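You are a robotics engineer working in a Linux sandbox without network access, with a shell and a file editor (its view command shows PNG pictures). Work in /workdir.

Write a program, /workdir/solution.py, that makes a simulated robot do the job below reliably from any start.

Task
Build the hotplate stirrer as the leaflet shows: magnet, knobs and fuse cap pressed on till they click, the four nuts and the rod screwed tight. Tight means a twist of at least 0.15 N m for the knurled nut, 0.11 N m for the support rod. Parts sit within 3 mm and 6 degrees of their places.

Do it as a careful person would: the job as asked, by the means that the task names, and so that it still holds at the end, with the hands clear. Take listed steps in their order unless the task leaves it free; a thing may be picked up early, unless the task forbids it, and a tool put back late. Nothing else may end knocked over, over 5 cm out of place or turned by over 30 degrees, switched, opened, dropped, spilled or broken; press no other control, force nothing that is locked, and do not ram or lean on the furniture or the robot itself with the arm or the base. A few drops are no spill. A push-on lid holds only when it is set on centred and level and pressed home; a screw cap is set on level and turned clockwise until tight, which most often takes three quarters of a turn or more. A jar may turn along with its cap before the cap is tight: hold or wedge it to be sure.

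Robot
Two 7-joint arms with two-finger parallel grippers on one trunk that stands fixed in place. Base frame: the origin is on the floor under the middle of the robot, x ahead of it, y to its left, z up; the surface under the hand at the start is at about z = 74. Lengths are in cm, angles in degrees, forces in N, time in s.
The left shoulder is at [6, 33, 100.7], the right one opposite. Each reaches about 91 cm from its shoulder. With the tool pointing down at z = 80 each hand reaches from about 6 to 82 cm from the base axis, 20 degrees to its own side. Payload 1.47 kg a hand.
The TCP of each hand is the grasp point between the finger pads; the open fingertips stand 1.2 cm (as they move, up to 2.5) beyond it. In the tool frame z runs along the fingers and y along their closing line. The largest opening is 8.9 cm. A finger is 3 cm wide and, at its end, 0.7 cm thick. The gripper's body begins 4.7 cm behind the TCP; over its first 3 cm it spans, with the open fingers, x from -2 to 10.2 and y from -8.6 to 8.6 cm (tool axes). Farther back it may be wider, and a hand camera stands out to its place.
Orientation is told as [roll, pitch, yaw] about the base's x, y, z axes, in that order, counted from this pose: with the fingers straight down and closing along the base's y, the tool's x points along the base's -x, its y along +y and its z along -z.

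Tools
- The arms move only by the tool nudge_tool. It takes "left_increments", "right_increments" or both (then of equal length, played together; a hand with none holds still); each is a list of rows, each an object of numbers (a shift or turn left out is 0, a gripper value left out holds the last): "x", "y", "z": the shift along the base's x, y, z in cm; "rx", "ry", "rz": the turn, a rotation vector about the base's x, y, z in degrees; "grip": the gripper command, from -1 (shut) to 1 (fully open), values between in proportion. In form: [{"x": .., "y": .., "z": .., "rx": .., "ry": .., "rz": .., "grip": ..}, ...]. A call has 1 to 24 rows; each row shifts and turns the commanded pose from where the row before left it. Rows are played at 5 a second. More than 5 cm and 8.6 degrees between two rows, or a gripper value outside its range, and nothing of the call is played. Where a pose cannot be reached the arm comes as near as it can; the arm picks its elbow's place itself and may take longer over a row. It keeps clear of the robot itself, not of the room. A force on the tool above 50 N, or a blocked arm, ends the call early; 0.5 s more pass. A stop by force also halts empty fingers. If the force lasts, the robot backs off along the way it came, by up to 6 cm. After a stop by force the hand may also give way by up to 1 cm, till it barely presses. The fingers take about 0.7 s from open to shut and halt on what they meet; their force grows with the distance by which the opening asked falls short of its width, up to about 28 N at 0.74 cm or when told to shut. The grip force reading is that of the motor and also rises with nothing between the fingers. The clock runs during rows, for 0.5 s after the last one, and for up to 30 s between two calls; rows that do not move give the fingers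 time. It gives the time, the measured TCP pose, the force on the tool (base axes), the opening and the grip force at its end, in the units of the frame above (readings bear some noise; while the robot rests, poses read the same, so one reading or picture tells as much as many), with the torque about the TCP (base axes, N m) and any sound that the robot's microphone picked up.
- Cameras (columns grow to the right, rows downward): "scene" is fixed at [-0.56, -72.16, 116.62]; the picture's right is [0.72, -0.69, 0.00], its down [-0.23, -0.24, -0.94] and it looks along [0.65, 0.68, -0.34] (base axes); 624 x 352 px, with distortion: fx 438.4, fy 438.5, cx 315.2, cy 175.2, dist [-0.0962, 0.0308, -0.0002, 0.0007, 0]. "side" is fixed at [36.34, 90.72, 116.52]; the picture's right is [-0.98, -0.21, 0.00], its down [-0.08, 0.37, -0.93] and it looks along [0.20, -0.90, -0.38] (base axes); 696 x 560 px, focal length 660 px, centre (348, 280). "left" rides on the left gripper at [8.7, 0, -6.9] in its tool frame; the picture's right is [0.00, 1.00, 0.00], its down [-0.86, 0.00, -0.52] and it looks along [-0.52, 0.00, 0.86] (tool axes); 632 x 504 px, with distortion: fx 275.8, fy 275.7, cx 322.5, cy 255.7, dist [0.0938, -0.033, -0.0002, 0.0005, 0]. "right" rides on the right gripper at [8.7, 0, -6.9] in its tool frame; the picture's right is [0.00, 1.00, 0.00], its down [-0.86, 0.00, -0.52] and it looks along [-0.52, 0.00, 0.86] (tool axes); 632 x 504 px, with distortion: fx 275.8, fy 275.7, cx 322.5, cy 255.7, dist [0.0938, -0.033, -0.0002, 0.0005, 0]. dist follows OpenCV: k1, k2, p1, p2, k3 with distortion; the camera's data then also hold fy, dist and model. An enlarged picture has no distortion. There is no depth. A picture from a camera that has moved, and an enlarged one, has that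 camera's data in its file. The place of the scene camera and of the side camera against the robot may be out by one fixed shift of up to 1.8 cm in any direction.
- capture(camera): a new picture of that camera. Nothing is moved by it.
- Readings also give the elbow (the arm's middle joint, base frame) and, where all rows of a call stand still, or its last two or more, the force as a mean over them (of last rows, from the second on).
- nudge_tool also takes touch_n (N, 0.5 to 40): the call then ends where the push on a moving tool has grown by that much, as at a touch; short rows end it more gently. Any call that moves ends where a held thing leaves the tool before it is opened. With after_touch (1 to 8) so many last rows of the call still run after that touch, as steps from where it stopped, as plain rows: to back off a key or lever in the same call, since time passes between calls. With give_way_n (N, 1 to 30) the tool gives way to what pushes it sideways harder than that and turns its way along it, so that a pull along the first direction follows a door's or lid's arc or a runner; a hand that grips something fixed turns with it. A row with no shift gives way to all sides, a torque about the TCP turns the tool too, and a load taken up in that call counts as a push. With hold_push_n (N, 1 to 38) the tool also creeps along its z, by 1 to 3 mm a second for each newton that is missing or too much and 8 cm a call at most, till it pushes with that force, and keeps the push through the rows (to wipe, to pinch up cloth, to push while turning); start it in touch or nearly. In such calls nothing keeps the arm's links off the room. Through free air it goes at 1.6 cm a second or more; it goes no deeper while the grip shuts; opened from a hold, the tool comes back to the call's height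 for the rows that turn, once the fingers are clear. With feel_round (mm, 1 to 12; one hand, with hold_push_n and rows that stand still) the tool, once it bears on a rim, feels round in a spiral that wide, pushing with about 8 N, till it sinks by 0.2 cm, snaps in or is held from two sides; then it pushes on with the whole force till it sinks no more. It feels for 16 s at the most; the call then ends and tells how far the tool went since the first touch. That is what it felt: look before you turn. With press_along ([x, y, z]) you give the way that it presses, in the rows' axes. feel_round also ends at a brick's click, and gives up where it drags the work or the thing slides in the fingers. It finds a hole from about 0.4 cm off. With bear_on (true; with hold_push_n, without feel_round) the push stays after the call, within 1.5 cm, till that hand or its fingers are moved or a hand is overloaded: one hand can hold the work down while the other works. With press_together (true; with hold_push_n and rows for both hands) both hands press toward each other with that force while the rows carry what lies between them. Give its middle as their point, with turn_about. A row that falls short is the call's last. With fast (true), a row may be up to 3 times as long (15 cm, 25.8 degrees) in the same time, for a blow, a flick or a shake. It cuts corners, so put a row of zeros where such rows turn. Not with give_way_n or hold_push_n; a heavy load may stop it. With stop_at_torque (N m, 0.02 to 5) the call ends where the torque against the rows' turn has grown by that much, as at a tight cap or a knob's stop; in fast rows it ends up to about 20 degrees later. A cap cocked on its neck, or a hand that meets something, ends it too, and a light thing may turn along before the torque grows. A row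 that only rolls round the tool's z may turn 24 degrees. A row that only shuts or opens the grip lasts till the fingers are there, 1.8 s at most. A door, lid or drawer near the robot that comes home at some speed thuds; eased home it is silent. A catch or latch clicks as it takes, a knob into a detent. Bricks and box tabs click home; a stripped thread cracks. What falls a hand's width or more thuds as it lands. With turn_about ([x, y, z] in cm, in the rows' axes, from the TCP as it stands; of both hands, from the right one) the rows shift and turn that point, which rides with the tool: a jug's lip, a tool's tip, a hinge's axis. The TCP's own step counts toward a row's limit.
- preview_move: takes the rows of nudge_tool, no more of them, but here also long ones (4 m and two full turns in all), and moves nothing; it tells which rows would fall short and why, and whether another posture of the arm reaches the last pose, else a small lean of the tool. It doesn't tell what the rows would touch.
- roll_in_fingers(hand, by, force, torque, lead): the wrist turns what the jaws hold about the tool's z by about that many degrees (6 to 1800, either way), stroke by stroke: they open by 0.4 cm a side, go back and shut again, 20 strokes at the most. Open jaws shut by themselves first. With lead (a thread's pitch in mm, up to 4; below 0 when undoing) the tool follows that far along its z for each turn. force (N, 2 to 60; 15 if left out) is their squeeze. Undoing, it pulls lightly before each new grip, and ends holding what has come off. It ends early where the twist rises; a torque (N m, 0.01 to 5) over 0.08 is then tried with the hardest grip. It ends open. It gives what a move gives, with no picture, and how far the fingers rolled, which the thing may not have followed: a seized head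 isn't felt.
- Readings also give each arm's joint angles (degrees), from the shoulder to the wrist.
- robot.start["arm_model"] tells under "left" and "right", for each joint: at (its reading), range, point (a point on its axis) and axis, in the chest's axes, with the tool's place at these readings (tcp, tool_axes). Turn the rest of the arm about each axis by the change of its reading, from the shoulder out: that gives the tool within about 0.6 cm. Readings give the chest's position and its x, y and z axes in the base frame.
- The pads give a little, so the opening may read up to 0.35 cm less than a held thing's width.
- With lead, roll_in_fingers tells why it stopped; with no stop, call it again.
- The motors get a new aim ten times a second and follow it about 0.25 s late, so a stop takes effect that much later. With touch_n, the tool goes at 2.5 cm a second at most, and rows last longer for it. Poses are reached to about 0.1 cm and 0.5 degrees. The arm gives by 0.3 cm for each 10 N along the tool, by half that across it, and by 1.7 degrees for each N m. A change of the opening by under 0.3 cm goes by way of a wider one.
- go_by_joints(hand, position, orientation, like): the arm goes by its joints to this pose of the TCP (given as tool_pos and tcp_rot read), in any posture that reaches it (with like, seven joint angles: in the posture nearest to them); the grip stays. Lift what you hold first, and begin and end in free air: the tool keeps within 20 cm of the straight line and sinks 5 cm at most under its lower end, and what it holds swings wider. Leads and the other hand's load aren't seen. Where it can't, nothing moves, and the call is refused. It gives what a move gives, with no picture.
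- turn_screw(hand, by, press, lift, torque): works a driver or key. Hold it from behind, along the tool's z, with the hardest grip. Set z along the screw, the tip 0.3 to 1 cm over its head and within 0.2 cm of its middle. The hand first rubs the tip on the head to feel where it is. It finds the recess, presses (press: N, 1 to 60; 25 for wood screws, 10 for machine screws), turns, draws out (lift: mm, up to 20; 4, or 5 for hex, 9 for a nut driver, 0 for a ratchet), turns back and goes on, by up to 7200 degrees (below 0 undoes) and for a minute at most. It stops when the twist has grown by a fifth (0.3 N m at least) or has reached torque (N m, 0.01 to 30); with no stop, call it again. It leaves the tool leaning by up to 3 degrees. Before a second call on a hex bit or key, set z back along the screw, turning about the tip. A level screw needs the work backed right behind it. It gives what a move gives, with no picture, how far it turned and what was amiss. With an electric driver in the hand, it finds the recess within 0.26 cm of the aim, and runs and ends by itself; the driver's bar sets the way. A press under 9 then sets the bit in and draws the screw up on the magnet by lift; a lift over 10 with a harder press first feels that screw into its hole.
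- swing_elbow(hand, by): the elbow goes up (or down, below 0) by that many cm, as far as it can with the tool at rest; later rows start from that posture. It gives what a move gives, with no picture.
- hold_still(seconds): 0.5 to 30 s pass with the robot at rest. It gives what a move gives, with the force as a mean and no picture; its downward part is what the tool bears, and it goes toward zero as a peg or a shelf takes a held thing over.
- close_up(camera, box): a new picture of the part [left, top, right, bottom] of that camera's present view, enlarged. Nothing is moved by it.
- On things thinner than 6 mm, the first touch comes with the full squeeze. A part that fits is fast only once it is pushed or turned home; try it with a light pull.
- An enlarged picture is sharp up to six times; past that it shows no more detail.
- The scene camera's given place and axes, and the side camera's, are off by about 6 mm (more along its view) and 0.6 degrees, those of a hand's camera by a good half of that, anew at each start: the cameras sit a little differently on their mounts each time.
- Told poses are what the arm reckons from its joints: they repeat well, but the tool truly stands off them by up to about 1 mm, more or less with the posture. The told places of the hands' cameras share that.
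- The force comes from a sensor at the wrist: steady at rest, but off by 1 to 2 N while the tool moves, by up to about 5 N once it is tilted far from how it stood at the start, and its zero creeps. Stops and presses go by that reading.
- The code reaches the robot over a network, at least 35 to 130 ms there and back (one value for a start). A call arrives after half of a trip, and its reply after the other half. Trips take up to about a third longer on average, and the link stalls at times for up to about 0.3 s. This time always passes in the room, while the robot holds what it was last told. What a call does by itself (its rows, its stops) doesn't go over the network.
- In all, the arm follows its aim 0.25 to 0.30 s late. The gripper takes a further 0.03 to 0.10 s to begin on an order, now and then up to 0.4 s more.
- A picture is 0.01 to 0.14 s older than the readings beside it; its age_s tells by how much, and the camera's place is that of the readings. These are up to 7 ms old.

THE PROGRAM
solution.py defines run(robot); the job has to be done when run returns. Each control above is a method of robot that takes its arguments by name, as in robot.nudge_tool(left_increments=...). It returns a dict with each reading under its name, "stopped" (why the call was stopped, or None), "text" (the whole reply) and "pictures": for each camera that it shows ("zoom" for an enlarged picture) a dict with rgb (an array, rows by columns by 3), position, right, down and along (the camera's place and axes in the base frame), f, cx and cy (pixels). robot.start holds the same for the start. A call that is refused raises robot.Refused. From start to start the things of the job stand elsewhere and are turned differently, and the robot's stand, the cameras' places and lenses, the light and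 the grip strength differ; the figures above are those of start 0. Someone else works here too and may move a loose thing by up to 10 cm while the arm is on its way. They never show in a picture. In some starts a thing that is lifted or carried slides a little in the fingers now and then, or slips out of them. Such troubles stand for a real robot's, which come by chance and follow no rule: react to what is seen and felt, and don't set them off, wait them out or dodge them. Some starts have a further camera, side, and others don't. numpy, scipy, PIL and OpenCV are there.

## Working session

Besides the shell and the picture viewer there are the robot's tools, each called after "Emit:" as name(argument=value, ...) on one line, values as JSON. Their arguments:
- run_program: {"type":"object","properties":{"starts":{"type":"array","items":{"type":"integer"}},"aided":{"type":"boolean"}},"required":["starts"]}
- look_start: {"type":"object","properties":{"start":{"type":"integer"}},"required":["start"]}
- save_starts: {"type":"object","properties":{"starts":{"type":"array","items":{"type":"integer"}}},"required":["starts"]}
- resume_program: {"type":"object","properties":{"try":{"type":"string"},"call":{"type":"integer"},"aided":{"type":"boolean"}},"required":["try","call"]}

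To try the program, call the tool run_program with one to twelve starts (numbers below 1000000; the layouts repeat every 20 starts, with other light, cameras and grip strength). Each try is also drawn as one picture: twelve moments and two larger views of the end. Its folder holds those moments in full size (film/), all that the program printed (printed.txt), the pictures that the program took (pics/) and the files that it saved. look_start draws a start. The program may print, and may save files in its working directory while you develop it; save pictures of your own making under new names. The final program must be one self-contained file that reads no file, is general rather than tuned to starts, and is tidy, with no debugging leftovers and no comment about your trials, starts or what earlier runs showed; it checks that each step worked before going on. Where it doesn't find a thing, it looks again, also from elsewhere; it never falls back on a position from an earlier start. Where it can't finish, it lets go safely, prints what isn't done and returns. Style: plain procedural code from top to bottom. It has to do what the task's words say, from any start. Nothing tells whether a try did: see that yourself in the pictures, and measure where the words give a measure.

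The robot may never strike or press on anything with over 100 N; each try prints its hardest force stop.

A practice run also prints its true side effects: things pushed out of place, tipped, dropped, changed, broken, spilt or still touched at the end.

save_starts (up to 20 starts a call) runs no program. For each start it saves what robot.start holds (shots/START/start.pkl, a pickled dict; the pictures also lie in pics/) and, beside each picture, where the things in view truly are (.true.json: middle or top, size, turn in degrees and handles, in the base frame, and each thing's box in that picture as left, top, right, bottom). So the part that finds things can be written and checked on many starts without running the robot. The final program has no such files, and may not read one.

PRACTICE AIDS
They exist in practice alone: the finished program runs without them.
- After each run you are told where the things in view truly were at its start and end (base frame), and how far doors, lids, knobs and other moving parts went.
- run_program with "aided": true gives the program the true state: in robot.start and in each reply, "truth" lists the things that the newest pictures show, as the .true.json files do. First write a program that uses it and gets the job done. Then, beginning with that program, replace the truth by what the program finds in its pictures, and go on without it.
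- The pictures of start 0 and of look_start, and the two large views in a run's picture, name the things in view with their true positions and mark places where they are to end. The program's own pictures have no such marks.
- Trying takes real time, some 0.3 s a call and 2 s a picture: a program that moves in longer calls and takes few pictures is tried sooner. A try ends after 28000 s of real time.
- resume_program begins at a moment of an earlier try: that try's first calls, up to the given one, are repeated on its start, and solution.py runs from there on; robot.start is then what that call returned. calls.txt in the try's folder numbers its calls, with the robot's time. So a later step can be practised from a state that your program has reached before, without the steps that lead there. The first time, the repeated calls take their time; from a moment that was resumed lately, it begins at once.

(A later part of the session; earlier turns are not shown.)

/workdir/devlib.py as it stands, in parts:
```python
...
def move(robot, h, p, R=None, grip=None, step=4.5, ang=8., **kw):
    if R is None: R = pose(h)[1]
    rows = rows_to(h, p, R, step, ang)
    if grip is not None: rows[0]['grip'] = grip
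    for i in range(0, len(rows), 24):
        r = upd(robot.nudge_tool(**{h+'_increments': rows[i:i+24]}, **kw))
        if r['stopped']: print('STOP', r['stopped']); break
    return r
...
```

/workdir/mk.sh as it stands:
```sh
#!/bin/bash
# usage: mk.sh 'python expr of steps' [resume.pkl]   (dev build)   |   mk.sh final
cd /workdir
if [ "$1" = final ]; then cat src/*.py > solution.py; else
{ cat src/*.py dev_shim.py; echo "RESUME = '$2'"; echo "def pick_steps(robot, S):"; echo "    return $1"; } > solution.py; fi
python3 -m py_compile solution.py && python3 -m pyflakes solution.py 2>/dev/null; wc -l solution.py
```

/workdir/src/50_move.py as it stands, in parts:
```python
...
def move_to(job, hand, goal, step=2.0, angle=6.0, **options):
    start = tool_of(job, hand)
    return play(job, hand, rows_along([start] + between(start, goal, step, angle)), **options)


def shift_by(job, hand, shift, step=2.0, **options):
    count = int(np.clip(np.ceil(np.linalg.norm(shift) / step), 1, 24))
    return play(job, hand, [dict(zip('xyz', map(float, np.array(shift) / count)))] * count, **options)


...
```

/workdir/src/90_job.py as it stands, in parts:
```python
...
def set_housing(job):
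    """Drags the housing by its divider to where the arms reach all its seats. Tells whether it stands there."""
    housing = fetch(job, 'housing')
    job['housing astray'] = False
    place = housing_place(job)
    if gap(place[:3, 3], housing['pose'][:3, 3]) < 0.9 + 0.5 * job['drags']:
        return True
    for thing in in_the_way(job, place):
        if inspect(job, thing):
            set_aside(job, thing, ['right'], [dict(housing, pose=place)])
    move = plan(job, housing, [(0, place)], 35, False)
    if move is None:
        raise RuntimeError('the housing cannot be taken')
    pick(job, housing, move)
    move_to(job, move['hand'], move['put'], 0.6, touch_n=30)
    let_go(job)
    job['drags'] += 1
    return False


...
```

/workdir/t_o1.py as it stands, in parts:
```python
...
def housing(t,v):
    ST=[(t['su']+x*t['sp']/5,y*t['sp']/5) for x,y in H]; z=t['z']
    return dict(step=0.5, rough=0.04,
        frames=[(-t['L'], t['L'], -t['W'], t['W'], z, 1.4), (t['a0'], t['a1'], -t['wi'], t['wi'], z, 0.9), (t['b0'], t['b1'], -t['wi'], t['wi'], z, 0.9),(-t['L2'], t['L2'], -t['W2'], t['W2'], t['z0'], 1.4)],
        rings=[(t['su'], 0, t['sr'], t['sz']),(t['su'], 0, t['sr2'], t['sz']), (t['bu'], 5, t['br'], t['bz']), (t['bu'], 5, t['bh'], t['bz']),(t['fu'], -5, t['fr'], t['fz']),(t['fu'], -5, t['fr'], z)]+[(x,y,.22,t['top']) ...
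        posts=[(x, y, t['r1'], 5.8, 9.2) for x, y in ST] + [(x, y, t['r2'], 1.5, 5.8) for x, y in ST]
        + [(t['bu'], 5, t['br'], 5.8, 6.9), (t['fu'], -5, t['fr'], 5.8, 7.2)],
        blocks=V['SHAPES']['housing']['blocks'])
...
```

```bash
cd /workdir; cut -c1-250 runs/016_start100/trace.txt; ls runs/016_start100 runs/016_start100/fits
```

```text
[0 0 0] set_housing
[1 3 4]    . nudge 13  r [33.96, -43.04, 106.74] [0.1, 0.2, -79.5] F[-0.29, -0.19, -0.23] T[0.0, -0.07, -0.01] w8.89/0 q[28, -45, -32, 131, -22, 89, -96]  
[2 5 6]    . nudge 7  l [37.97, 23.03, 103.92] [-0.1, -0.2, -2.1] F[-0.13, 0.28, -0.1] T[0.01, 0.01, 0.0] w8.89/0 q[23, -28, -5, 132, -2, 76, -162]  
[5 9 13]    . nudge 10  l [59.95, 23.04, 104.01] [0.1, 0.0, 4.0] F[0.43, 0.01, 0.11] T[-0.01, 0.0, 0.0] w8.89/0 q[19, 14, -10, 87, 2, 79, -167]  
[7 11 16]    . nudge 6  l [60.0, 22.99, 104.08] [-7.1, -23.9, 6.0] F[0.57, 0.27, -0.07] T[-0.07, 0.03, -0.04] w8.89/0 q[20, -4, -10, 118, -1, 41, -165]  
[9 14 23]    . nudge 13  l [34.04, 43.05, 106.66] [0.1, 0.2, 79.9] F[-0.45, 0.26, 0.33] T[0.0, 0.0, -0.01] w8.89/0 q[-2, -36, -12, 132, -7, 84, -112]  
[10 18 26]    . nudge 13  r [38.04, -22.97, 103.94] [-0.3, -0.4, 1.9] F[-0.11, 0.48, 0.04] T[-0.02, -0.07, -0.02] w8.89/0 q[62, -36, -34, 131, -20, 80, -145]  
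[13 21 33]    . nudge 10  r [60.04, -23.01, 104.03] [0.3, 0.4, -4.1] F[0.21, 0.58, 0.04] T[-0.04, 0.0, -0.02] w8.89/0 q[49, 20, -48, 86, 15, 81, -176]  
[15 23 36]    . nudge 6  r [59.92, -22.94, 103.95] [6.9, -24.1, -6.2] F[0.18, 0.3, -0.08] T[-0.04, 0.05, -0.02] w8.89/0 q[60, -6, -48, 118, -7, 41, -160]  
[16 23 56] survey plates mat(54,30) parts mat(57,-27) tray(83,57) tray(82,-53) leaflet(81,8) housing(56,2) top(62,21) shield(46,39) heater(63,38) rod(48,18) fuse(50,26) board(58,-35) panel(69,-33) magnet(59,-20) motor(71,-19) red knob(37,-6) blue kno
[17 45 76]    . nudge 11  r [55.86, 2.13, 96.41] [-0.1, 0.0, 15.1] F[0.0, 0.5, 0.01] T[-0.03, 0.0, -0.01] w8.89/0 q[59, 32, -33, 79, 17, 74, -170]  
[19 47 80]    . nudge 10  r [55.96, 2.17, 96.41] [0.0, 0.0, -44.4] F[0.02, 0.24, 0.21] T[-0.07, -0.01, -0.01] w8.89/0 q[66, 35, -44, 78, 24, 76, -114]  
[20 47 83] inspect #1 housing [55.83  2.04 78.6 ] yaw -0.0 tilt 0.0 support 0.79 moved [-0.04 -0.17  0.24] TRUE [56.0, 2.0, 78.7] 0 T0
[20 47 84] housing_place [-2.  1.] cpu 1.1
[20 47 85] plan right cost 0.2 lean 0 drop 0.00 take [50.64  2.05 79.81] w128 put [48.64  3.05 79.81] w130 cpu 0.8
[20 47 85] pick housing
[21 54 90]    . nudge 9  r [50.61, 2.04, 83.22] [-0.1, -0.2, -90.2] F[0.18, 0.13, -0.11] T[-0.04, 0.03, -0.01] w3.08/0 q[79, 38, -49, 102, 34, 56, -73]  
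[22 54 92]    . nudge 1  r [50.62, 2.03, 83.35] [0.0, -0.1, -90.1] F[0.3, 0.1, -0.3] T[-0.02, 0.04, -0.01] w3.08/0 q[79, 38, -49, 101, 34, 56, -73]  
[23 57 95]    . nudge 11 {'touch_n': 4} r [50.6, 2.08, 79.83] [-0.1, -0.2, -90.1] F[0.2, 0.3, 0.2] T[-0.05, 0.03, -0.02] w3.08/0 q[78, 42, -47, 102, 37, 53, -75]  
[24 58 97]    . nudge 1  r [50.71, 2.05, 79.87] [0.2, 0.2, -90.1] F[1.89, 0.28, -0.18] T[0.02, -0.01, 0.07] w0.59/28 q[78, 42, -47, 102, 38, 53, -76]  
[25 60 100]    . nudge 4 {'touch_n': 30} r [49.16, 2.52, 79.89] [0.6, -0.1, -91.0] F[9.6, -3.9, -0.2] T[-0.29, -0.06, -0.26] w0.59/28 q[81, 40, -48, 105, 37, 51, -73]  
[25 60 100] let_go
[26 62 103]    . nudge 1  r [49.17, 2.52, 79.89] [0.5, -0.1, -91.0] F[-0.12, 0.0, -0.2] T[0.03, -0.06, -0.02] w2.09/0 q[80, 40, -47, 105, 37, 51, -73]  
[27 63 105]    . nudge 4  r [48.46, 3.08, 83.74] [0.0, -0.3, -90.0] F[-0.1, 0.5, -0.1] T[-0.08, 0.01, -0.01] w2.09/0 q[83, 36, -49, 104, 32, 56, -71]  
[27 63 105] set_housing
[28 65 107]    . nudge 7  r [54.42, 2.46, 96.83] [-0.1, 0.3, -104.0] F[-0.27, 0.3, 0.24] T[-0.05, -0.01, -0.03] w2.09/0 q[75, 37, -55, 81, 30, 77, -57]  
[30 68 111]    . nudge 11  r [54.29, 2.41, 96.8] [-0.1, 0.2, -43.7] F[-0.3, 0.06, 0.16] T[0.01, -0.09, -0.01] w2.09/0 q[68, 32, -43, 82, 22, 75, -113]  
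[31 68 115] inspect #2 housing [54.3   2.4  78.55] yaw -1.1 tilt 0.0 support 0.79 moved [-0.07 -0.03 -0.24] TRUE [54.4, 2.4, 78.7] -1 T0
[31 68 116] housing_place [-1.  0.] cpu 0.9
[31 68 116] build_in ('fuse', 11.31, -5, 5.8, 8.0, 4)
[32 75 123]    . nudge 19  r [34.1, -42.97, 106.71] [-0.1, -0.2, -99.6] F[-0.51, -0.23, 0.02] T[-0.04, -0.06, -0.01] w2.09/0 q[46, -53, -40, 130, -31, 96, -64]  
[33 79 127]    . nudge 13  l [49.78, 26.04, 87.19] [-0.1, -0.1, 40.8] F[0.24, -0.01, -0.08] T[-0.06, -0.05, 0.0] w8.89/0 q[15, 2, -6, 131, 0, 46, -130]  
[35 84 134]    . nudge 22  l [49.82, 26.06, 87.23] [0.1, -0.2, 131.0] F[0.18, 0.15, 0.12] T[-0.06, -0.02, 0.0] w8.89/0 q[12, 3, -4, 131, 0, 47, -40]  
[36 84 136] inspect #3 fuse [50.02 26.07 76.23] yaw -0.0 tilt 0.0 support 0.92 moved [0.25 0.01 0.06] TRUE [50.0, 26.1, 76.2] -3 T0
[36 84 136] plan left cost 0.8 lean 0 drop 0.00 take [50.02 26.07 79.46] w142 put [65.52 -2.81 84.66] w142 cpu 0.2
[36 84 136] pick fuse
[37 86 138]    . nudge 4  l [49.98, 26.11, 82.94] [0.1, 0.0, 133.5] F[0.17, 0.15, -0.27] T[-0.03, -0.03, -0.01] w1.96/0 q[12, 8, -3, 133, 1, 40, -38]  
[38 88 141]    . nudge 10 {'touch_n': 4} l [50.0, 26.12, 79.38] [0.1, 0.0, 133.5] F[0.2, 0.1, 0.4] T[-0.02, 0.03, -0.01] w1.96/0 q[12, 12, -3, 134, 1, 34, -39]  
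[39 89 141]    . nudge 1  l [50.03, 26.03, 79.51] [0.1, 0.1, 133.5] F[0.3, 0.4, 0.1] T[-0.05, 0.04, -0.02] w1.96/0 q[12, 12, -3, 134, 1, 34, -39]  
[40 90 143]    . nudge 1  l [50.02, 26.04, 79.49] [0.1, 0.0, 133.5] F[0.1, 0.3, 0.1] T[-0.04, 0.01, -0.01] w1.96/0 q[12, 12, -3, 134, 1, 34, -39]  
[41 91 145]    . nudge 1  l [50.0, 26.04, 79.49] [-0.3, 0.3, 133.5] F[0.18, 0.31, 0.19] T[-0.08, 0.0, 0.0] w0.64/27 q[12, 12, -3, 134, 1, 33, -38]  
[41 91 145] lift
[42 93 148]    . nudge 5 {'touch_n': 9} l [49.99, 26.07, 81.44] [-0.3, 0.3, 133.5] F[0.0, 0.3, -0.2] T[-0.05, 0.0, -0.01] w0.64/27 q[12, 9, -3, 134, 1, 36, -38]  
[42 93 148] put_in ('fuse', 11.31, -5, 5.8, 8.0, 4)
[43 98 157]    . nudge 23  l [65.54, -2.84, 88.03] [-0.1, -0.2, 111.5] F[0.23, -0.11, -0.23] T[-0.06, 0.0, 0.0] w0.64/28 q[28, 54, 7, 50, -6, 76, -35]  
[44 98 158] check_hold #4 fuse [65.55 -2.8  84.75] yaw 111.5 tilt 0.2 support 1.00 moved [0.01 0.03 0.  ] TRUE [65.5, -2.8, 84.7] -30 T1
[45 98 160] track_housing #5 housing [54.43  2.36 78.65] yaw -1.1 tilt 0.0 support 0.80 moved [ 0.12 -0.05 -0.  ] TRUE [54.4, 2.4, 78.7] -1 T0
[46 99 161]    . nudge 1  l [65.54, -2.85, 88.05] [-0.1, -0.2, 111.5] F[0.0, 0.2, 0.2] T[-0.03, 0.0, 0.0] w0.64/28 q[28, 54, 7, 50, -6, 76, -35]  
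[47 100 163]    . nudge 1  l [65.73, -2.93, 88.07] [0.5, 0.2, 111.5] F[-0.2, 0.1, 0.1] T[-0.02, -0.02, 0.0] w0.64/27 q[28, 55, 7, 48, -6, 77, -36]  
[48 101 164]    . nudge 1  l [65.59, -2.85, 88.08] [-0.1, -0.2, 111.5] F[-0.3, 0.2, 0.2] T[-0.02, -0.05, 0.0] w0.64/27 q[28, 55, 7, 50, -6, 76, -35]  
[49 102 166]    . nudge 2 {'touch_n': 4} l [65.68, -2.91, 87.39] [-0.1, -0.2, 111.5] F[-0.1, 0.4, 0.4] T[-0.06, -0.01, -0.01] w0.64/27 q[28, 55, 7, 50, -6, 75, -35]  
[50 107 174]    . nudge 24 {'touch_n': 2.5} l [65.67, -2.96, 84.74] [-0.1, -0.2, 111.5] F[-0.1, 0.1, 0.5] T[0.0, -0.03, -0.01] w0.64/27 q[28, 56, 7, 53, -6, 72, -35] stopped in row 24 (left hand): the force on the tool changed by as much as was asked
[51 109 178]    . nudge 5 {'hold_push_n': 4} l [65.68, -2.96, 84.74] [-0.1, -0.2, 111.5] F[-1.2, 0.84, 3.5] T[0.04, 0.05, -0.01] w0.64/27 q[28, 56, 7, 53, -6, 72, -35]  
[51 109 178] let_go
[52 110 180]    . nudge 1  l [65.67, -2.96, 84.73] [-0.1, -0.2, 111.5] F[0.04, 0.13, 0.38] T[0.01, -0.01, -0.01] w1.28/0 q[28, 56, 7, 53, -6, 72, -35]  
[53 112 181]    . nudge 4  l [65.7, -2.95, 88.45] [-0.1, -0.1, 111.5] F[0.0, 0.1, -0.1] T[-0.03, 0.0, -0.01] w1.28/0 q[28, 55, 7, 48, -6, 77, -35]  
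[54 112 183] seen_home #6 fuse [65.7  -2.86 81.41] yaw 111.5 tilt 0.4 support 0.96 moved [ 0.05 -0.01  0.03] TRUE [65.7, -2.9, 81.4] -30 T0
[54 112 183] DONE fuse
[55 118 188]    . nudge 24  l [38.89, 35.83, 106.71] [0.0, 0.6, 154.3] F[-0.1, 0.3, 0.1] T[-0.04, -0.01, 0.01] w1.28/0 q[5, -30, -8, 128, -4, 81, -27]  
[56 119 191]    . nudge 5  l [33.94, 43.11, 106.69] [0.0, 0.2, 162.0] F[-0.3, 0.64, 0.15] T[-0.02, 0.02, 0.0] w1.28/0 q[-1, -37, -14, 132, -8, 84, -29]  
runs/016_start100:
calls.txt
film
film.png
fits
job_000_fuse.pkl
pics
printed.txt
solution.py
trace.txt

runs/016_start100/fits:
001.pkl
001_inspect_housing.jpg
002.pkl
002_inspect_housing.jpg
003.pkl
003_inspect_fuse.jpg
004.pkl
004_check_hold_fuse.jpg
005.pkl
005_track_housing_housing.jpg
006.pkl
006_seen_home_fuse.jpg
```

```bash
cd /workdir; python3 - <<'EOF'
s=open('/workdir/src/90_job.py').read()
s=s.replace('''    move_to(job, move['hand'], move['put'], 0.6, touch_n=30)
''','''    shift = place[:3, 3] - housing['pose'][:3, 3]
    shift_by(job, move['hand'], shift * (1 + 0.6 / np.linalg.norm(shift)), 0.6, touch_n=30)
''')
open('/workdir/src/90_job.py','w').write(s)
EOF
./mk.sh "S[:8] if int(robot.start['left_tool_pos'][0]*100)%2 else S[8:14]+S[18:19]"
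cat > tr.sh <<'EOF'
#!/bin/bash
# summary of a run's traces: tr.sh 017
for d in /workdir/runs/$1_start*; do echo "== $(basename $d): $(grep -c DONE $d/trace.txt) done; $(tail -1 $d/printed.txt)"; grep -h "TROUBLE\|REFUSED" $d/trace.txt | cut -c1-${2:-170}; grep -A6 Traceback $d/printed.txt | tail -3; done
EOF
chmod +x tr.sh
```

```text
1669 solution.py
```

Emit:
run_program(starts=[101,102,103,104,107,108,113,115], aided=true)

```text
start 101: the program ran to its end; ended at 628 s after 342 calls; force stops 0; side effects: none; picture: runs/017_start101/film.png
truly, at the start (base frame, cm): hotplate housing middle [62.9, 8.1, 78.7], turned -94.0 degrees; stirrer motor middle [74.4, -7.1, 76.6], turned 146.0 degrees; circuit board middle [44.8, -13.5, 76.5], turned -1.0 degrees; control panel middle [70.4, -29.5, 76.1], turned -90.0 degrees; fuse middle [56.4, 31.0, 76.2], turned -89.0 degrees; heat shield middle [51.7, 44.0, 76.7], turned -89.0 degrees; ceramic spacer middle [53.8, -30.0, 75.6], turned -46.0 degrees; ceramic spacer middle [77.0, -18.6, 74.7], turned 91.0 degrees; ceramic spacer middle [55.3, -9.6, 75.6], turned 73.0 degrees; ceramic spacer middle [71.3, -14.8, 75.6], turned 130.0 degrees; heater plate middle [68.7, 44.2, 76.9], turned -89.0 degrees; white top plate middle [68.9, 27.2, 77.4], turned -89.0 degrees; ring magnet middle [88.3, -30.9, 74.5], turned 95.0 degrees; red knob middle [45.4, -22.1, 75.5], turned 91.0 degrees; blue knob middle [44.7, 4.8, 74.9], turned -22.0 degrees; fuse cap middle [41.9, 31.4, 75.0], turned 69.0 degrees
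truly, at the end (base frame, cm): hotplate housing middle [52.0, 4.9, 78.7], turned -94.0 degrees; stirrer motor middle [74.4, -7.1, 76.6], turned 146.0 degrees; circuit board middle [44.8, -13.5, 76.5], turned -1.0 degrees; control panel middle [70.4, -29.5, 76.1], turned -90.0 degrees; fuse middle [56.4, 31.0, 76.2], turned -89.0 degrees; heat shield middle [54.2, 4.8, 80.3], turned -94.0 degrees; ceramic spacer middle [59.5, 9.4, 81.0], turned -21.0 degrees; ceramic spacer middle [48.9, 0.2, 81.0], turned 94.0 degrees; ceramic spacer middle [58.9, -0.6, 81.0], turned 74.0 degrees; ceramic spacer middle [49.6, 10.0, 81.0], turned 157.0 degrees; heater plate middle [54.2, 4.7, 82.7], turned -94.0 degrees; white top plate middle [54.1, 4.8, 82.7], turned -94.0 degrees; ring magnet middle [88.3, -30.9, 74.5], turned 95.0 degrees; red knob middle [45.4, -22.1, 75.5], turned 91.0 degrees; blue knob middle [41.4, 18.0, 74.9], turned -2.0 degrees; fuse cap middle [41.9, 31.4, 75.0], turned 69.0 degrees
setback: the fingers met something at the heater
setback: the fingers met something at the heater
setback: the fingers met something at the heater
setback: the fingers met something at the heater
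setback: the fingers met something at the heater
setback: the fingers met something at the heater
setback: the right arm did not get to [70. 18. 83.]
robot time 628, real 1154, cpu 67, calls 342

start 102: the program ran to its end; ended at 415 s after 227 calls; force stops 0; side effects: none; picture: runs/017_start102/film.png
truly, at the start (base frame, cm): hotplate housing middle [58.5, 1.6, 78.7], turned -92.0 degrees; stirrer motor middle [77.7, -15.2, 76.4], turned 97.0 degrees; circuit board middle [62.0, -33.5, 77.3], turned -90.0 degrees; control panel middle [71.6, -33.5, 76.1], turned -90.0 degrees; fuse middle [54.3, 27.4, 76.2], turned -88.0 degrees; heat shield middle [49.4, 40.3, 76.7], turned -88.0 degrees; ceramic spacer middle [44.2, -14.8, 75.6], turned -52.0 degrees; ceramic spacer middle [53.2, -39.1, 75.6], turned 89.0 degrees; ceramic spacer middle [44.1, -23.5, 75.6], turned -96.0 degrees; ceramic spacer middle [57.9, -14.1, 75.6], turned 95.0 degrees; heater plate middle [66.4, 40.8, 76.9], turned -88.0 degrees; white top plate middle [66.9, 23.8, 77.4], turned -88.0 degrees; ring magnet middle [73.6, -21.6, 75.1], turned 100.0 degrees; red knob middle [42.5, -33.6, 75.3], turned 96.0 degrees; blue knob middle [83.8, -31.3, 74.9], turned -170.0 degrees; fuse cap middle [88.8, 27.9, 75.0], turned 63.0 degrees
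truly, at the end (base frame, cm): hotplate housing middle [53.6, 2.6, 78.7], turned -93.0 degrees; stirrer motor middle [77.7, -15.2, 76.4], turned 97.0 degrees; circuit board middle [62.0, -33.5, 77.3], turned -90.0 degrees; control panel middle [71.6, -33.5, 76.1], turned -90.0 degrees; fuse middle [54.3, 27.4, 76.2], turned -88.0 degrees; heat shield middle [55.8, 2.5, 80.3], turned -93.0 degrees; ceramic spacer middle [61.0, 7.3, 81.0], turned -24.0 degrees; ceramic spacer middle [60.5, -2.8, 81.0], turned 120.0 degrees; ceramic spacer middle [50.6, -2.3, 81.0], turned -74.0 degrees; ceramic spacer middle [51.1, 7.8, 81.0], turned 125.0 degrees; heater plate middle [55.8, 2.4, 82.7], turned -93.0 degrees; white top plate middle [55.8, 2.5, 82.7], turned -93.0 degrees; ring magnet middle [73.6, -21.6, 75.1], turned 100.0 degrees; red knob middle [42.5, -33.6, 75.3], turned 96.0 degrees; blue knob middle [83.8, -31.3, 74.9], turned -170.0 degrees; fuse cap middle [88.8, 27.9, 75.0], turned 63.0 degrees
robot time 415, real 762, cpu 53, calls 227

start 103: the program ran to its end; ended at 166 s after 102 calls; force stops 0; side effects: none; picture: runs/017_start103/film.png
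truly, at the start (base frame, cm): hotplate housing middle [51.4, 13.5, 78.7], turned -89.0 degrees; stirrer motor middle [73.1, -15.9, 76.1], turned -104.0 degrees; circuit board middle [47.8, -17.2, 77.3], turned -17.0 degrees; control panel middle [65.5, -26.4, 75.8], turned -175.0 degrees; fuse middle [47.0, 37.4, 76.2], turned -88.0 degrees; heat shield middle [42.2, 50.3, 76.7], turned -88.0 degrees; ceramic spacer middle [49.5, -1.0, 75.6], turned -64.0 degrees; ceramic spacer middle [64.9, -6.8, 75.6], turned -69.0 degrees; ceramic spacer middle [32.3, -28.9, 74.7], turned -88.0 degrees; ceramic spacer middle [31.2, -3.2, 75.0], turned -16.0 degrees; heater plate middle [59.1, 50.7, 76.9], turned -88.0 degrees; white top plate middle [59.6, 33.7, 77.4], turned -88.0 degrees; ring magnet middle [40.3, -9.6, 75.1], turned -9.0 degrees; red knob middle [43.6, -3.0, 75.5], turned 66.0 degrees; blue knob middle [59.4, -1.6, 75.5], turned 59.0 degrees; fuse cap middle [36.7, 28.4, 75.6], turned 105.0 degrees
truly, at the end (base frame, cm): hotplate housing middle [51.4, 13.5, 78.7], turned -89.0 degrees; stirrer motor middle [73.1, -15.9, 76.1], turned -104.0 degrees; circuit board middle [47.8, -17.2, 77.3], turned -17.0 degrees; control panel middle [65.5, -26.4, 75.8], turned -175.0 degrees; fuse middle [47.0, 37.4, 76.2], turned -88.0 degrees; heat shield middle [42.2, 50.3, 76.7], turned -88.0 degrees; ceramic spacer middle [49.5, -1.0, 75.6], turned -64.0 degrees; ceramic spacer middle [64.9, -6.8, 75.6], turned -69.0 degrees; ceramic spacer middle [32.3, -28.9, 74.7], turned -88.0 degrees; ceramic spacer middle [31.2, -3.2, 75.0], turned -16.0 degrees; heater plate middle [59.1, 50.7, 76.9], turned -88.0 degrees; white top plate middle [59.6, 33.7, 77.4],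 turned -88.0 degrees; ring magnet middle [40.3, -9.6, 75.1], turned -9.0 degrees; red knob middle [43.6, -3.0, 75.5], turned 66.0 degrees; blue knob middle [59.4, -1.6, 75.5], turned 59.0 degrees; fuse cap middle [36.7, 28.4, 75.6], turned 105.0 degrees
setback: the left arm did not get to [51. 13. 97.]
setback: the left arm did not get to [51. 13. 97.]
setback: the left arm did not get to [51. 13. 97.]
setback: the left arm did not get to [51. 13. 97.]
setback: the left arm did not get to [51. 13. 97.]
setback: the left arm did not get to [51. 13. 97.]
setback: the left arm did not get to [51. 13. 97.]
setback: the left arm did not get to [51. 13. 97.]
setback: the left arm did not get to [51. 13. 97.]
setback: the left arm did not get to [51. 13. 97.]
setback: the left arm did not get to [51. 13. 97.]
setback: the left arm did not get to [51. 13. 97.]
Stopped: the shield could not be built in. Not done: shield, spacer, spacer, spacer, spacer, heater, top
robot time 166, real 272, cpu 26, calls 102

start 104: the program ran to its end; ended at 169 s after 103 calls; force stops 0; side effects: none; picture: runs/017_start104/film.png
truly, at the start (base frame, cm): hotplate housing middle [46.0, -3.0, 78.7], turned -90.0 degrees; stirrer motor middle [56.5, -19.5, 76.6], turned -90.0 degrees; circuit board middle [44.6, -48.3, 76.7], turned -140.0 degrees; control panel middle [65.0, -37.2, 75.5], turned 38.0 degrees; fuse middle [42.4, 20.4, 76.2], turned -89.0 degrees; heat shield middle [37.8, 33.3, 76.7], turned -89.0 degrees; ceramic spacer middle [33.2, -37.5, 75.6], turned -123.0 degrees; ceramic spacer middle [49.3, -38.7, 75.6], turned 78.0 degrees; ceramic spacer middle [29.4, -33.1, 75.6], turned -139.0 degrees; ceramic spacer middle [62.6, -18.0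, 74.7], turned -86.0 degrees; heater plate middle [54.8, 33.5, 76.9], turned -89.0 degrees; white top plate middle [55.0, 16.5, 77.4], turned -89.0 degrees; ring magnet middle [59.3, -26.0, 75.1], turned -108.0 degrees; red knob middle [46.5, -15.5, 75.5], turned -46.0 degrees; blue knob middle [28.1, -22.9, 75.4], turned 76.0 degrees; fuse cap middle [27.4, -5.8, 75.0], turned 114.0 degrees
truly, at the end (base frame, cm): hotplate housing middle [46.0, -3.0, 78.7], turned -90.0 degrees; stirrer motor middle [56.5, -19.5, 76.6], turned -90.0 degrees; circuit board middle [44.6, -48.3, 76.7], turned -140.0 degrees; control panel middle [65.0, -37.2, 75.5], turned 38.0 degrees; fuse middle [42.4, 20.4, 76.2], turned -89.0 degrees; heat shield middle [37.8, 33.3, 76.7], turned -89.0 degrees; ceramic spacer middle [33.2, -37.5, 75.6], turned -123.0 degrees; ceramic spacer middle [49.3, -38.7, 75.6], turned 78.0 degrees; ceramic spacer middle [29.4, -33.1, 75.6], turned -139.0 degrees; ceramic spacer middle [62.6, -18.0, 74.7], turned -86.0 degrees; heater plate middle [54.8, 33.5, 76.9], turned -89.0 degrees; white top plate middle [55.0, 16.5, 77.4], turned -89.0 degrees; ring magnet middle [59.3, -26.0, 75.1], turned -108.0 degrees; red knob middle [46.5, -15.5, 75.5], turned -46.0 degrees; blue knob middle [28.1, -22.9, 75.4], turned 76.0 degrees; fuse cap middle [27.4, -5.8, 75.0], turned 114.0 degrees
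setback: the right arm did not get to [46. -3. 97.]
setback: the right arm did not get to [46. -3. 97.]
setback: the right arm did not get to [46. -3. 97.]
setback: the right arm did not get to [46. -3. 97.]
setback: the right arm did not get to [46. -3. 97.]
setback: the right arm did not get to [46. -3. 97.]
setback: the right arm did not get to [46. -3. 97.]
setback: the right arm did not get to [46. -3. 97.]
setback: the right arm did not get to [46. -3. 97.]
setback: the right arm did not get to [46. -3. 97.]
setback: the right arm did not get to [46. -3. 97.]
setback: the right arm did not get to [46. -3. 97.]
Stopped: the shield could not be built in. Not done: shield, spacer, spacer, spacer, spacer, heater, top
robot time 169, real 261, cpu 25, calls 103

start 107: the program ran to its end; ended at 913 s after 466 calls; force stops 0; side effects: none; picture: runs/017_start107/film.png
truly, at the start (base frame, cm): hotplate housing middle [67.1, -7.4, 78.7], turned -89.0 degrees; stirrer motor middle [76.5, -24.5, 76.6], turned -90.0 degrees; circuit board middle [67.1, -51.0, 76.9], turned 93.0 degrees; control panel middle [83.4, -45.6, 75.2], turned 68.0 degrees; fuse middle [58.8, 15.8, 76.2], turned -88.0 degrees; heat shield middle [53.9, 28.7, 76.7], turned -88.0 degrees; ceramic spacer middle [51.7, -21.6, 75.6], turned 19.0 degrees; ceramic spacer middle [83.4, -32.2, 74.7], turned 94.0 degrees; ceramic spacer middle [78.3, -32.3, 75.6], turned 72.0 degrees; ceramic spacer middle [56.1, -18.6, 75.0], turned 140.0 degrees; heater plate middle [70.9, 29.2, 76.9], turned -88.0 degrees; white top plate middle [71.4, 12.2, 77.4], turned -88.0 degrees; ring magnet middle [71.8, -30.9, 75.1], turned -7.0 degrees; red knob middle [47.9, -43.9, 75.3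], turned 91.0 degrees; blue knob middle [59.0, -50.2, 75.5], turned 131.0 degrees; fuse cap middle [50.3, -12.5, 75.0], turned -45.0 degrees
truly, at the end (base frame, cm): hotplate housing middle [55.2, -11.0, 78.7], turned -89.0 degrees; stirrer motor middle [76.5, -24.5, 76.6], turned -90.0 degrees; circuit board middle [67.1, -51.0, 76.9], turned 93.0 degrees; control panel middle [83.4, -45.6, 75.2], turned 68.0 degrees; fuse middle [58.8, 15.8, 76.2], turned -88.0 degrees; heat shield middle [57.4, -10.9, 80.3], turned -89.0 degrees; ceramic spacer middle [62.4, -15.8, 81.0], turned 33.0 degrees; ceramic spacer middle [52.4, -16.1, 81.0], turned 169.0 degrees; ceramic spacer middle [52.3, -6.0, 81.0], turned 157.0 degrees; ceramic spacer middle [62.3, -5.9, 81.0], turned 140.0 degrees; heater plate middle [57.3, -11.0, 82.7], turned -89.0 degrees; white top plate middle [72.1, -11.7, 78.9], turned -95.0 degrees; ring magnet middle [71.8, -30.9, 75.1], turned -7.0 degrees; red knob middle [47.9, -43.9, 75.3], turned 91.0 degrees; blue knob middle [59.0, -50.2, 75.5], turned 131.0 degrees; fuse cap middle [56.0, -25.9, 75.6], turned -64.0 degrees
setback: the fingers met something at the heater
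setback: the fingers met something at the heater
setback: the fingers met something at the heater
setback: the top is not in its seat
setback: the left hand has no room at the top plate
setback: the left hand has no room at the top plate
setback: the left hand has no room at the top plate
setback: the left hand has no room at the top plate
setback: the left hand has no room at the top plate
setback: the left hand has no room at the top plate
setback: the left hand has no room at the top plate
setback: the left hand has no room at the top plate
setback: the left arm did not get to [ 33.  21. 104.]
Stopped: no top was found. Not done: top
robot time 913, real 1575, cpu 93, calls 466

start 108: the program ran to its end; ended at 509 s after 257 calls; force stops 0; side effects: none; picture: runs/017_start108/film.png
truly, at the start (base frame, cm): hotplate housing middle [57.8, 2.6, 78.7], turned -84.0 degrees; stirrer motor middle [67.2, -16.7, 76.6], turned -76.0 degrees; circuit board middle [66.8, -41.2, 76.9], turned -72.0 degrees; control panel middle [85.7, -32.3, 75.0], turned -102.0 degrees; fuse middle [61.0, 25.5, 76.2], turned -90.0 degrees; heat shield middle [56.5, 38.5, 76.7], turned -90.0 degrees; ceramic spacer middle [74.6, 7.5, 75.0], turned 82.0 degrees; ceramic spacer middle [77.5, -25.9, 75.6], turned 136.0 degrees; ceramic spacer middle [56.9, -23.9, 75.6], turned -70.0 degrees; ceramic spacer middle [45.7, -18.4, 75.0], turned 158.0 degrees; heater plate middle [73.5, 38.5, 76.9], turned -90.0 degrees; white top plate middle [73.5, 21.5, 77.4], turned -90.0 degrees; ring magnet middle [75.7, -16.9, 75.1], turned 119.0 degrees; red knob middle [82.6, -16.6, 75.2], turned 78.0 degrees; blue knob middle [49.2, -32.9, 75.5], turned 147.0 degrees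; fuse cap middle [46.9, 27.5, 75.0], turned -81.0 degrees
truly, at the end (base frame, cm): hotplate housing middle [56.3, 3.5, 78.7], turned -86.0 degrees; stirrer motor middle [67.2, -16.7, 76.6], turned -76.0 degrees; circuit board middle [66.8, -41.2, 76.9], turned -72.0 degrees; control panel middle [85.7, -32.3, 75.0], turned -102.0 degrees; fuse middle [61.0, 25.5, 76.2], turned -90.0 degrees; heat shield middle [58.5, 3.6, 80.3], turned -86.0 degrees; ceramic spacer middle [53.0, 8.3, 81.0], turned -145.0 degrees; ceramic spacer middle [63.7, -1.1, 81.0], turned -49.0 degrees; ceramic spacer middle [63.0, 8.9, 81.0], turned -172.0 degrees; heater plate middle [58.5, 3.6, 82.7], turned -86.0 degrees; white top plate middle [58.5, 3.7, 82.7], turned -86.0 degrees; ring magnet middle [75.7, -16.9, 75.1], turned 119.0 degrees; red knob middle [82.6, -16.6, 75.2], turned 78.0 degrees; blue knob middle [49.2, -32.9, 75.5], turned 147.0 degrees; fuse cap middle [46.9, 27.5, 75.0], turned -81.0 degrees; knurled nut middle [47.3, -39.3, 74.5], turned 179.0 degrees
setback: the spacer is not in its seat
robot time 509, real 925, cpu 55, calls 257

start 113: the program ran to its end; ended at 647 s after 349 calls; force stops 0; side effects: none; picture: runs/017_start113/film.png
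truly, at the start (base frame, cm): hotplate housing middle [62.2, -2.3, 78.7], turned 94.0 degrees; stirrer motor middle [81.3, 2.8, 76.1], turned 174.0 degrees; circuit board middle [67.0, -38.5, 77.3], turned -90.0 degrees; control panel middle [76.6, -38.5, 76.1], turned -90.0 degrees; fuse middle [60.8, 21.0, 76.2], turned -86.0 degrees; heat shield middle [55.3, 33.7, 76.7], turned -86.0 degrees; ceramic spacer middle [54.3, -40.6, 75.6], turned 140.0 degrees; ceramic spacer middle [92.3, -35.4, 75.0], turned 93.0 degrees; ceramic spacer middle [60.6, -13.7, 75.0], turned -130.0 degrees; ceramic spacer middle [80.5, -21.9, 75.6], turned 44.0 degrees; heater plate middle [72.3, 34.9, 76.9], turned -86.0 degrees; white top plate middle [73.6, 18.0, 77.4], turned -86.0 degrees; ring magnet middle [60.4, -22.0, 75.1], turned 121.0 degrees; red knob middle [73.5, -19.0, 75.5], turned 38.0 degrees; blue knob middle [50.6, -35.6, 75.5], turned 169.0 degrees; fuse cap middle [63.9, 13.7, 75.6], turned -123.0 degrees
truly, at the end (base frame, cm): hotplate housing middle [47.3, -17.3, 78.6], turned 86.0 degrees; stirrer motor middle [81.3, 2.8, 76.1], turned 174.0 degrees; circuit board middle [69.1, -44.8, 77.3], turned -77.0 degrees; control panel middle [78.5, -42.8, 76.1], turned -77.0 degrees; fuse middle [47.0, 19.6, 76.2], turned -97.0 degrees; heat shield middle [45.0, -17.3, 80.0], turned -94.0 degrees; ceramic spacer middle [39.6, -21.8, 80.0], turned 159.0 degrees; ceramic spacer middle [50.2, -12.6, 81.2], turned 105.0 degrees; ceramic spacer middle [40.3, -11.9, 80.1], turned -116.0 degrees; ceramic spacer middle [49.5, -22.5, 81.1], turned -70.0 degrees; heater plate middle [44.6, -17.2, 82.3], turned -94.0 degrees; white top plate middle [53.3, -3.6, 78.6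], turned -94.0 degrees; ring magnet middle [59.1, -30.4, 75.1], turned 134.0 degrees; red knob middle [71.1, -24.6, 75.5], turned 51.0 degrees; blue knob middle [52.5, -45.6, 75.5], turned -178.0 degrees; fuse cap middle [48.0, 11.8, 75.6], turned -130.0 degrees
setback: the fingers met something at the heater
setback: the fingers met something at the heater
setback: the fingers met something at the heater
setback: the top is not in its seat
setback: the left hand has no room at the top plate
Stopped: no top was found. Not done: top
robot time 646, real 1299, cpu 65, calls 349

start 115: the program ran to its end; ended at 508 s after 295 calls; force stops 0; side effects: none; picture: runs/017_start115/film.png
truly, at the start (base frame, cm): hotplate housing middle [61.9, 2.8, 78.7], turned -92.0 degrees; stirrer motor middle [63.2, -12.4, 76.6], turned -59.0 degrees; circuit board middle [42.1, -22.0, 76.3], turned 92.0 degrees; control panel middle [80.1, -38.4, 75.4], turned -9.0 degrees; fuse middle [55.8, 25.7, 76.2], turned -89.0 degrees; heat shield middle [51.1, 38.7, 76.7], turned -89.0 degrees; ceramic spacer middle [44.5, 2.0, 75.0], turned -90.0 degrees; ceramic spacer middle [74.3, -21.7, 75.6], turned 131.0 degrees; ceramic spacer middle [42.0, -10.1, 74.7], turned -82.0 degrees; ceramic spacer middle [51.4, -39.8, 75.6], turned -171.0 degrees; heater plate middle [68.1, 38.9, 76.9], turned -89.0 degrees; white top plate middle [68.3, 21.9, 77.4], turned -89.0 degrees; ring magnet middle [42.5, -4.2, 74.5], turned 147.0 degrees; red knob middle [55.2, -8.8, 75.3], turned -13.0 degrees; blue knob middle [42.3, -38.2, 75.2], turned 130.0 degrees; fuse cap middle [40.4, 6.5, 75.0], turned -12.0 degrees
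truly, at the end (base frame, cm): hotplate housing middle [52.9, 2.4, 78.7], turned -92.0 degrees; stirrer motor middle [55.1, 2.4, 77.4], turned -41.0 degrees; circuit board middle [43.9, 2.7, 79.5], turned -92.0 degrees; control panel middle [44.1, 2.8, 80.5], turned -92.0 degrees; fuse middle [64.2, -3.0, 81.4], turned -113.0 degrees; heat shield middle [51.1, 38.7, 76.7], turned -89.0 degrees; ceramic spacer middle [46.5, 16.6, 75.6], turned -80.0 degrees; ceramic spacer middle [74.3, -21.7, 75.6], turned 131.0 degrees; ceramic spacer middle [42.0, -10.1, 74.7], turned -82.0 degrees; ceramic spacer middle [51.4, -39.8, 75.6], turned -171.0 degrees; heater plate middle [68.1, 38.9, 76.9], turned -89.0 degrees; white top plate middle [68.3, 21.9, 77.4], turned -89.0 degrees; ring magnet middle [55.1, 2.4, 79.1], turned 137.0 degrees; red knob middle [43.5, 7.3, 81.1], turned -58.0 degrees; blue knob middle [43.2, -1.8, 81.1], turned 104.0 degrees; fuse cap middle [64.1, -2.9, 82.5], turned -43.0 degrees
robot time 508, real 918, cpu 65, calls 295
```

```bash
cd /workdir; sed -n 10,24p runs/017_start103/trace.txt | cut -c1-260; echo; sed -n 10,16p runs/017_start104/trace.txt | cut -c1-260; echo; grep -n -B8 -m2 "met something" runs/017_start101/trace.txt | cut -c1-260
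```

```text
[16 24 91] survey plates mat(51,42) parts mat(50,-16) tray(77,67) tray(78,-43) leaflet(75,9) housing(51,13) top(60,34) shield(42,50) heater(59,51) rod(46,29) fuse(47,37) board(48,-17) panel(65,-26) magnet(40,-10) motor(73,-16) red knob(44,-3) blue knob(60,-2) 
[17 49 112]    . nudge 13  r [34.06, -43.01, 106.73] [0.1, -0.1, -79.8] F[-0.38, -0.36, -0.14] T[0.0, -0.03, 0.0] w8.88/0 q[-1, -37, -13, 132, -8, 84, -111]  
[18 51 115]    . nudge 14  l [45.74, 23.08, 99.75] [-0.1, 0.0, 43.9] F[0.0, 0.1, 0.1] T[0.0, 0.01, 0.01] w8.88/0 q[-125, -112, 29, 116, 89, 153, 175]  
[19 52 117]    . nudge 6  l [45.8, 22.89, 99.66] [0.2, 0.4, 43.9] F[0.0, 0.1, 0.2] T[-0.01, 0.01, 0.01] w8.88/0 q[-125, -112, 30, 115, 89, 153, 176]  
[19 52 117] TROUBLE in set_housing RuntimeError('the left arm did not get to [51. 13. 97.]')
[19 52 117] recover
[19 52 117] let_go
[20 53 118]    . nudge 1  l [45.8, 22.9, 99.66] [0.2, 0.4, 43.9] F[0.12, 0.14, 0.18] T[-0.02, 0.03, 0.01] w8.88/0 q[-125, -112, 30, 115, 89, 153, 176]  
[21 54 119]    . nudge 4  l [45.83, 22.92, 103.61] [0.2, 0.4, 44.0] F[0.2, -0.2, -0.2] T[0.03, 0.04, 0.01] w8.88/0 q[-124, -104, 30, 109, 83, 151, 174]  
[22 55 121]    . nudge 1 {'touch_n': 10} l [45.83, 22.91, 103.59] [0.2, 0.4, 43.9] F[0.11, 0.04, -0.06] T[0.03, 0.03, 0.01] w8.88/0 q[-124, -104, 30, 110, 83, 151, 174]  
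[22 55 121] change_posture left
[23 57 123]    . go_by 0 {'hand': 'left', 'position': [34.0, 43.0, 106.7], 'orientation': [0.0, 0.0, 59.7]} l [33.94, 42.99, 106.7] [-0.2, 0.2, 59.6] F[0.2, 0.1, -0.2] T[-0.01, 0.04, 0.01] w8.88/0 q[-97, -63, 42, 128, 38, 103, 175]  
[23 57 123] set_housing
[24 60 127]    . nudge 14  l [51.5, 13.46, 96.6] [-0.1, -0.3, 6.7] F[0.34, -0.2, -0.16] T[0.03, 0.04, 0.0] w8.88/0 q[-92, -77, 68, 105, 71, 106, 164]  
[26 61 132]    . nudge 11  l [51.47, 13.45, 96.6] [0.3, -0.2, 21.0] F[-0.2, 0.2, 0.1] T[-0.04, -0.04, 0.02] w8.88/0 q[-101, -94, 56, 104, 85, 124, 175]  

[16 23 81] survey plates mat(46,25) parts mat(45,-31) tray(73,52) tray(72,-59) leaflet(70,-3) housing(46,-3) top(55,17) shield(38,33) heater(55,34) rod(41,12) fuse(42,20) board(45,-48) panel(65,-37) magnet(59,-26) motor(57,-19) red knob(47,-15) blue knob(28,-2
[17 47 102]    . nudge 11  r [45.98, -2.99, 96.61] [-0.2, -0.1, 16.6] F[-0.58, 0.26, -0.17] T[0.02, -0.06, 0.0] w8.88/0 q[-86, -91, 59, 103, 83, 120, 152]  
[19 48 106]    . nudge 10  r [46.02, -3.18, 96.56] [-0.1, 0.0, -7.4] F[0.2, 0.1, -0.2] T[-0.02, 0.02, 0.0] w8.88/0 q[-92, -99, 51, 103, 91, 130, 176]  
[20 49 107]    . nudge 6  r [45.93, -3.15, 96.57] [0.0, 0.1, -7.3] F[0.0, 0.3, 0.0] T[-0.04, 0.01, 0.0] w8.88/0 q[-92, -99, 51, 103, 91, 130, 175]  
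[20 49 107] TROUBLE in set_housing RuntimeError('the right arm did not get to [46. -3. 97.]')
[20 49 107] recover
[20 49 107] let_go

272-[220 411 780]    . nudge 15  l [68.61, 44.07, 95.06] [0.0, -0.1, 120.1] F[0.95, -0.11, -0.14] T[0.03, 0.04, 0.03] w1.66/0 q[130, -72, -84, 67, -75, 102, -40]  
273-[222 414 784]    . nudge 11  l [68.63, 44.01, 95.13] [-0.1, 0.0, 60.1] F[0.31, -0.37, -0.07] T[0.06, 0.02, 0.02] w1.66/0 q[130, -73, -81, 67, -78, 104, -100]  
274-[223 414 786] inspect #32 heater [68.79 44.41 77.02] yaw 0.8 tilt 0.0 support 0.62 moved [ 0.15  0.34 -0.09] TRUE [68.7, 44.2, 76.9] 1 T0
275-[223 414 786] plan left cost 0.2 lean 0 drop 0.00 take [68.79 44.41 79.46] w80 put [54.2   4.54 85.24] w117 cpu 0.1
276-[223 414 786] pick heater
277-[224 417 789]    . nudge 7  l [68.78, 44.4, 82.94] [0.4, 0.1, 90.4] F[0.54, -0.13, -0.24] T[0.05, 0.04, 0.01] w2.89/0 q[126, -82, -88, 76, -83, 94, -67]  
278-[225 417 790]    . nudge 1  l [68.76, 44.39, 82.94] [0.0, -0.1, 90.9] F[0.4, -0.4, -0.2] T[0.05, 0.05, 0.01] w2.89/0 q[126, -82, -88, 77, -83, 93, -66]  
279-[226 420 793]    . nudge 10 {'touch_n': 4} l [68.8, 44.46, 80.19] [-0.3, -0.2, 91.0] F[-0.2, -0.3, 0.6] T[0.04, -0.01, 0.02] w2.89/0 q[125, -85, -89, 78, -86, 92, -66] stopped in row 10 (left hand): the force on the tool changed by as much as was asked; th
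280:[226 420 793] TROUBLE in build_in RuntimeError('the fingers met something at the heater')
--
286-[229 425 800]    . nudge 6  l [68.83, 44.44, 94.98] [0.2, 0.5, 100.1] F[0.09, -0.02, 0.35] T[0.05, 0.04, 0.0] w3.59/0 q[131, -73, -82, 65, -77, 104, -61]  
287-[231 428 804]    . nudge 10  l [68.8, 44.42, 95.0] [0.0, -0.1, 40.3] F[0.37, -0.1, -0.12] T[0.01, 0.05, 0.03] w3.59/0 q[131, -74, -81, 66, -78, 104, -120]  
288-[232 428 806] inspect #33 heater [68.69 44.27 76.99] yaw 1.6 tilt 0.0 support 0.65 moved [-0.1  -0.14 -0.04] TRUE [68.6, 44.2, 76.9] 2 T0
289-[232 428 806] plan left cost 0.6 lean 0 drop 0.00 take [68.69 44.27 79.42] w171 put [54.2   4.54 85.24] w207 cpu 0.0
290-[232 428 806] pick heater
291-[233 433 812]    . nudge 21  l [68.61, 44.24, 82.79] [-0.1, -0.2, -178.6] F[0.37, -0.2, 0.0] T[0.01, 0.05, 0.02] w2.89/0 q[126, -80, -91, 77, -80, 91, 24]  
292-[234 434 813]    . nudge 1  l [68.69, 44.3, 82.91] [-0.1, -0.2, -178.1] F[0.4, -0.2, 0.1] T[0.02, 0.04, 0.02] w2.89/0 q[126, -80, -91, 77, -80, 91, 24]  
293-[235 437 817]    . nudge 10 {'touch_n': 4} l [68.67, 44.22, 80.07] [0.0, 0.4, -178.6] F[0.1, -0.4, -0.1] T[0.02, 0.06, 0.03] w2.89/0 q[125, -83, -92, 78, -83, 89, 25] stopped in row 10 (left hand): the force on the tool changed by as much as was asked; the
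294:[235 437 817] TROUBLE in build_in RuntimeError('the fingers met something at the heater')
```

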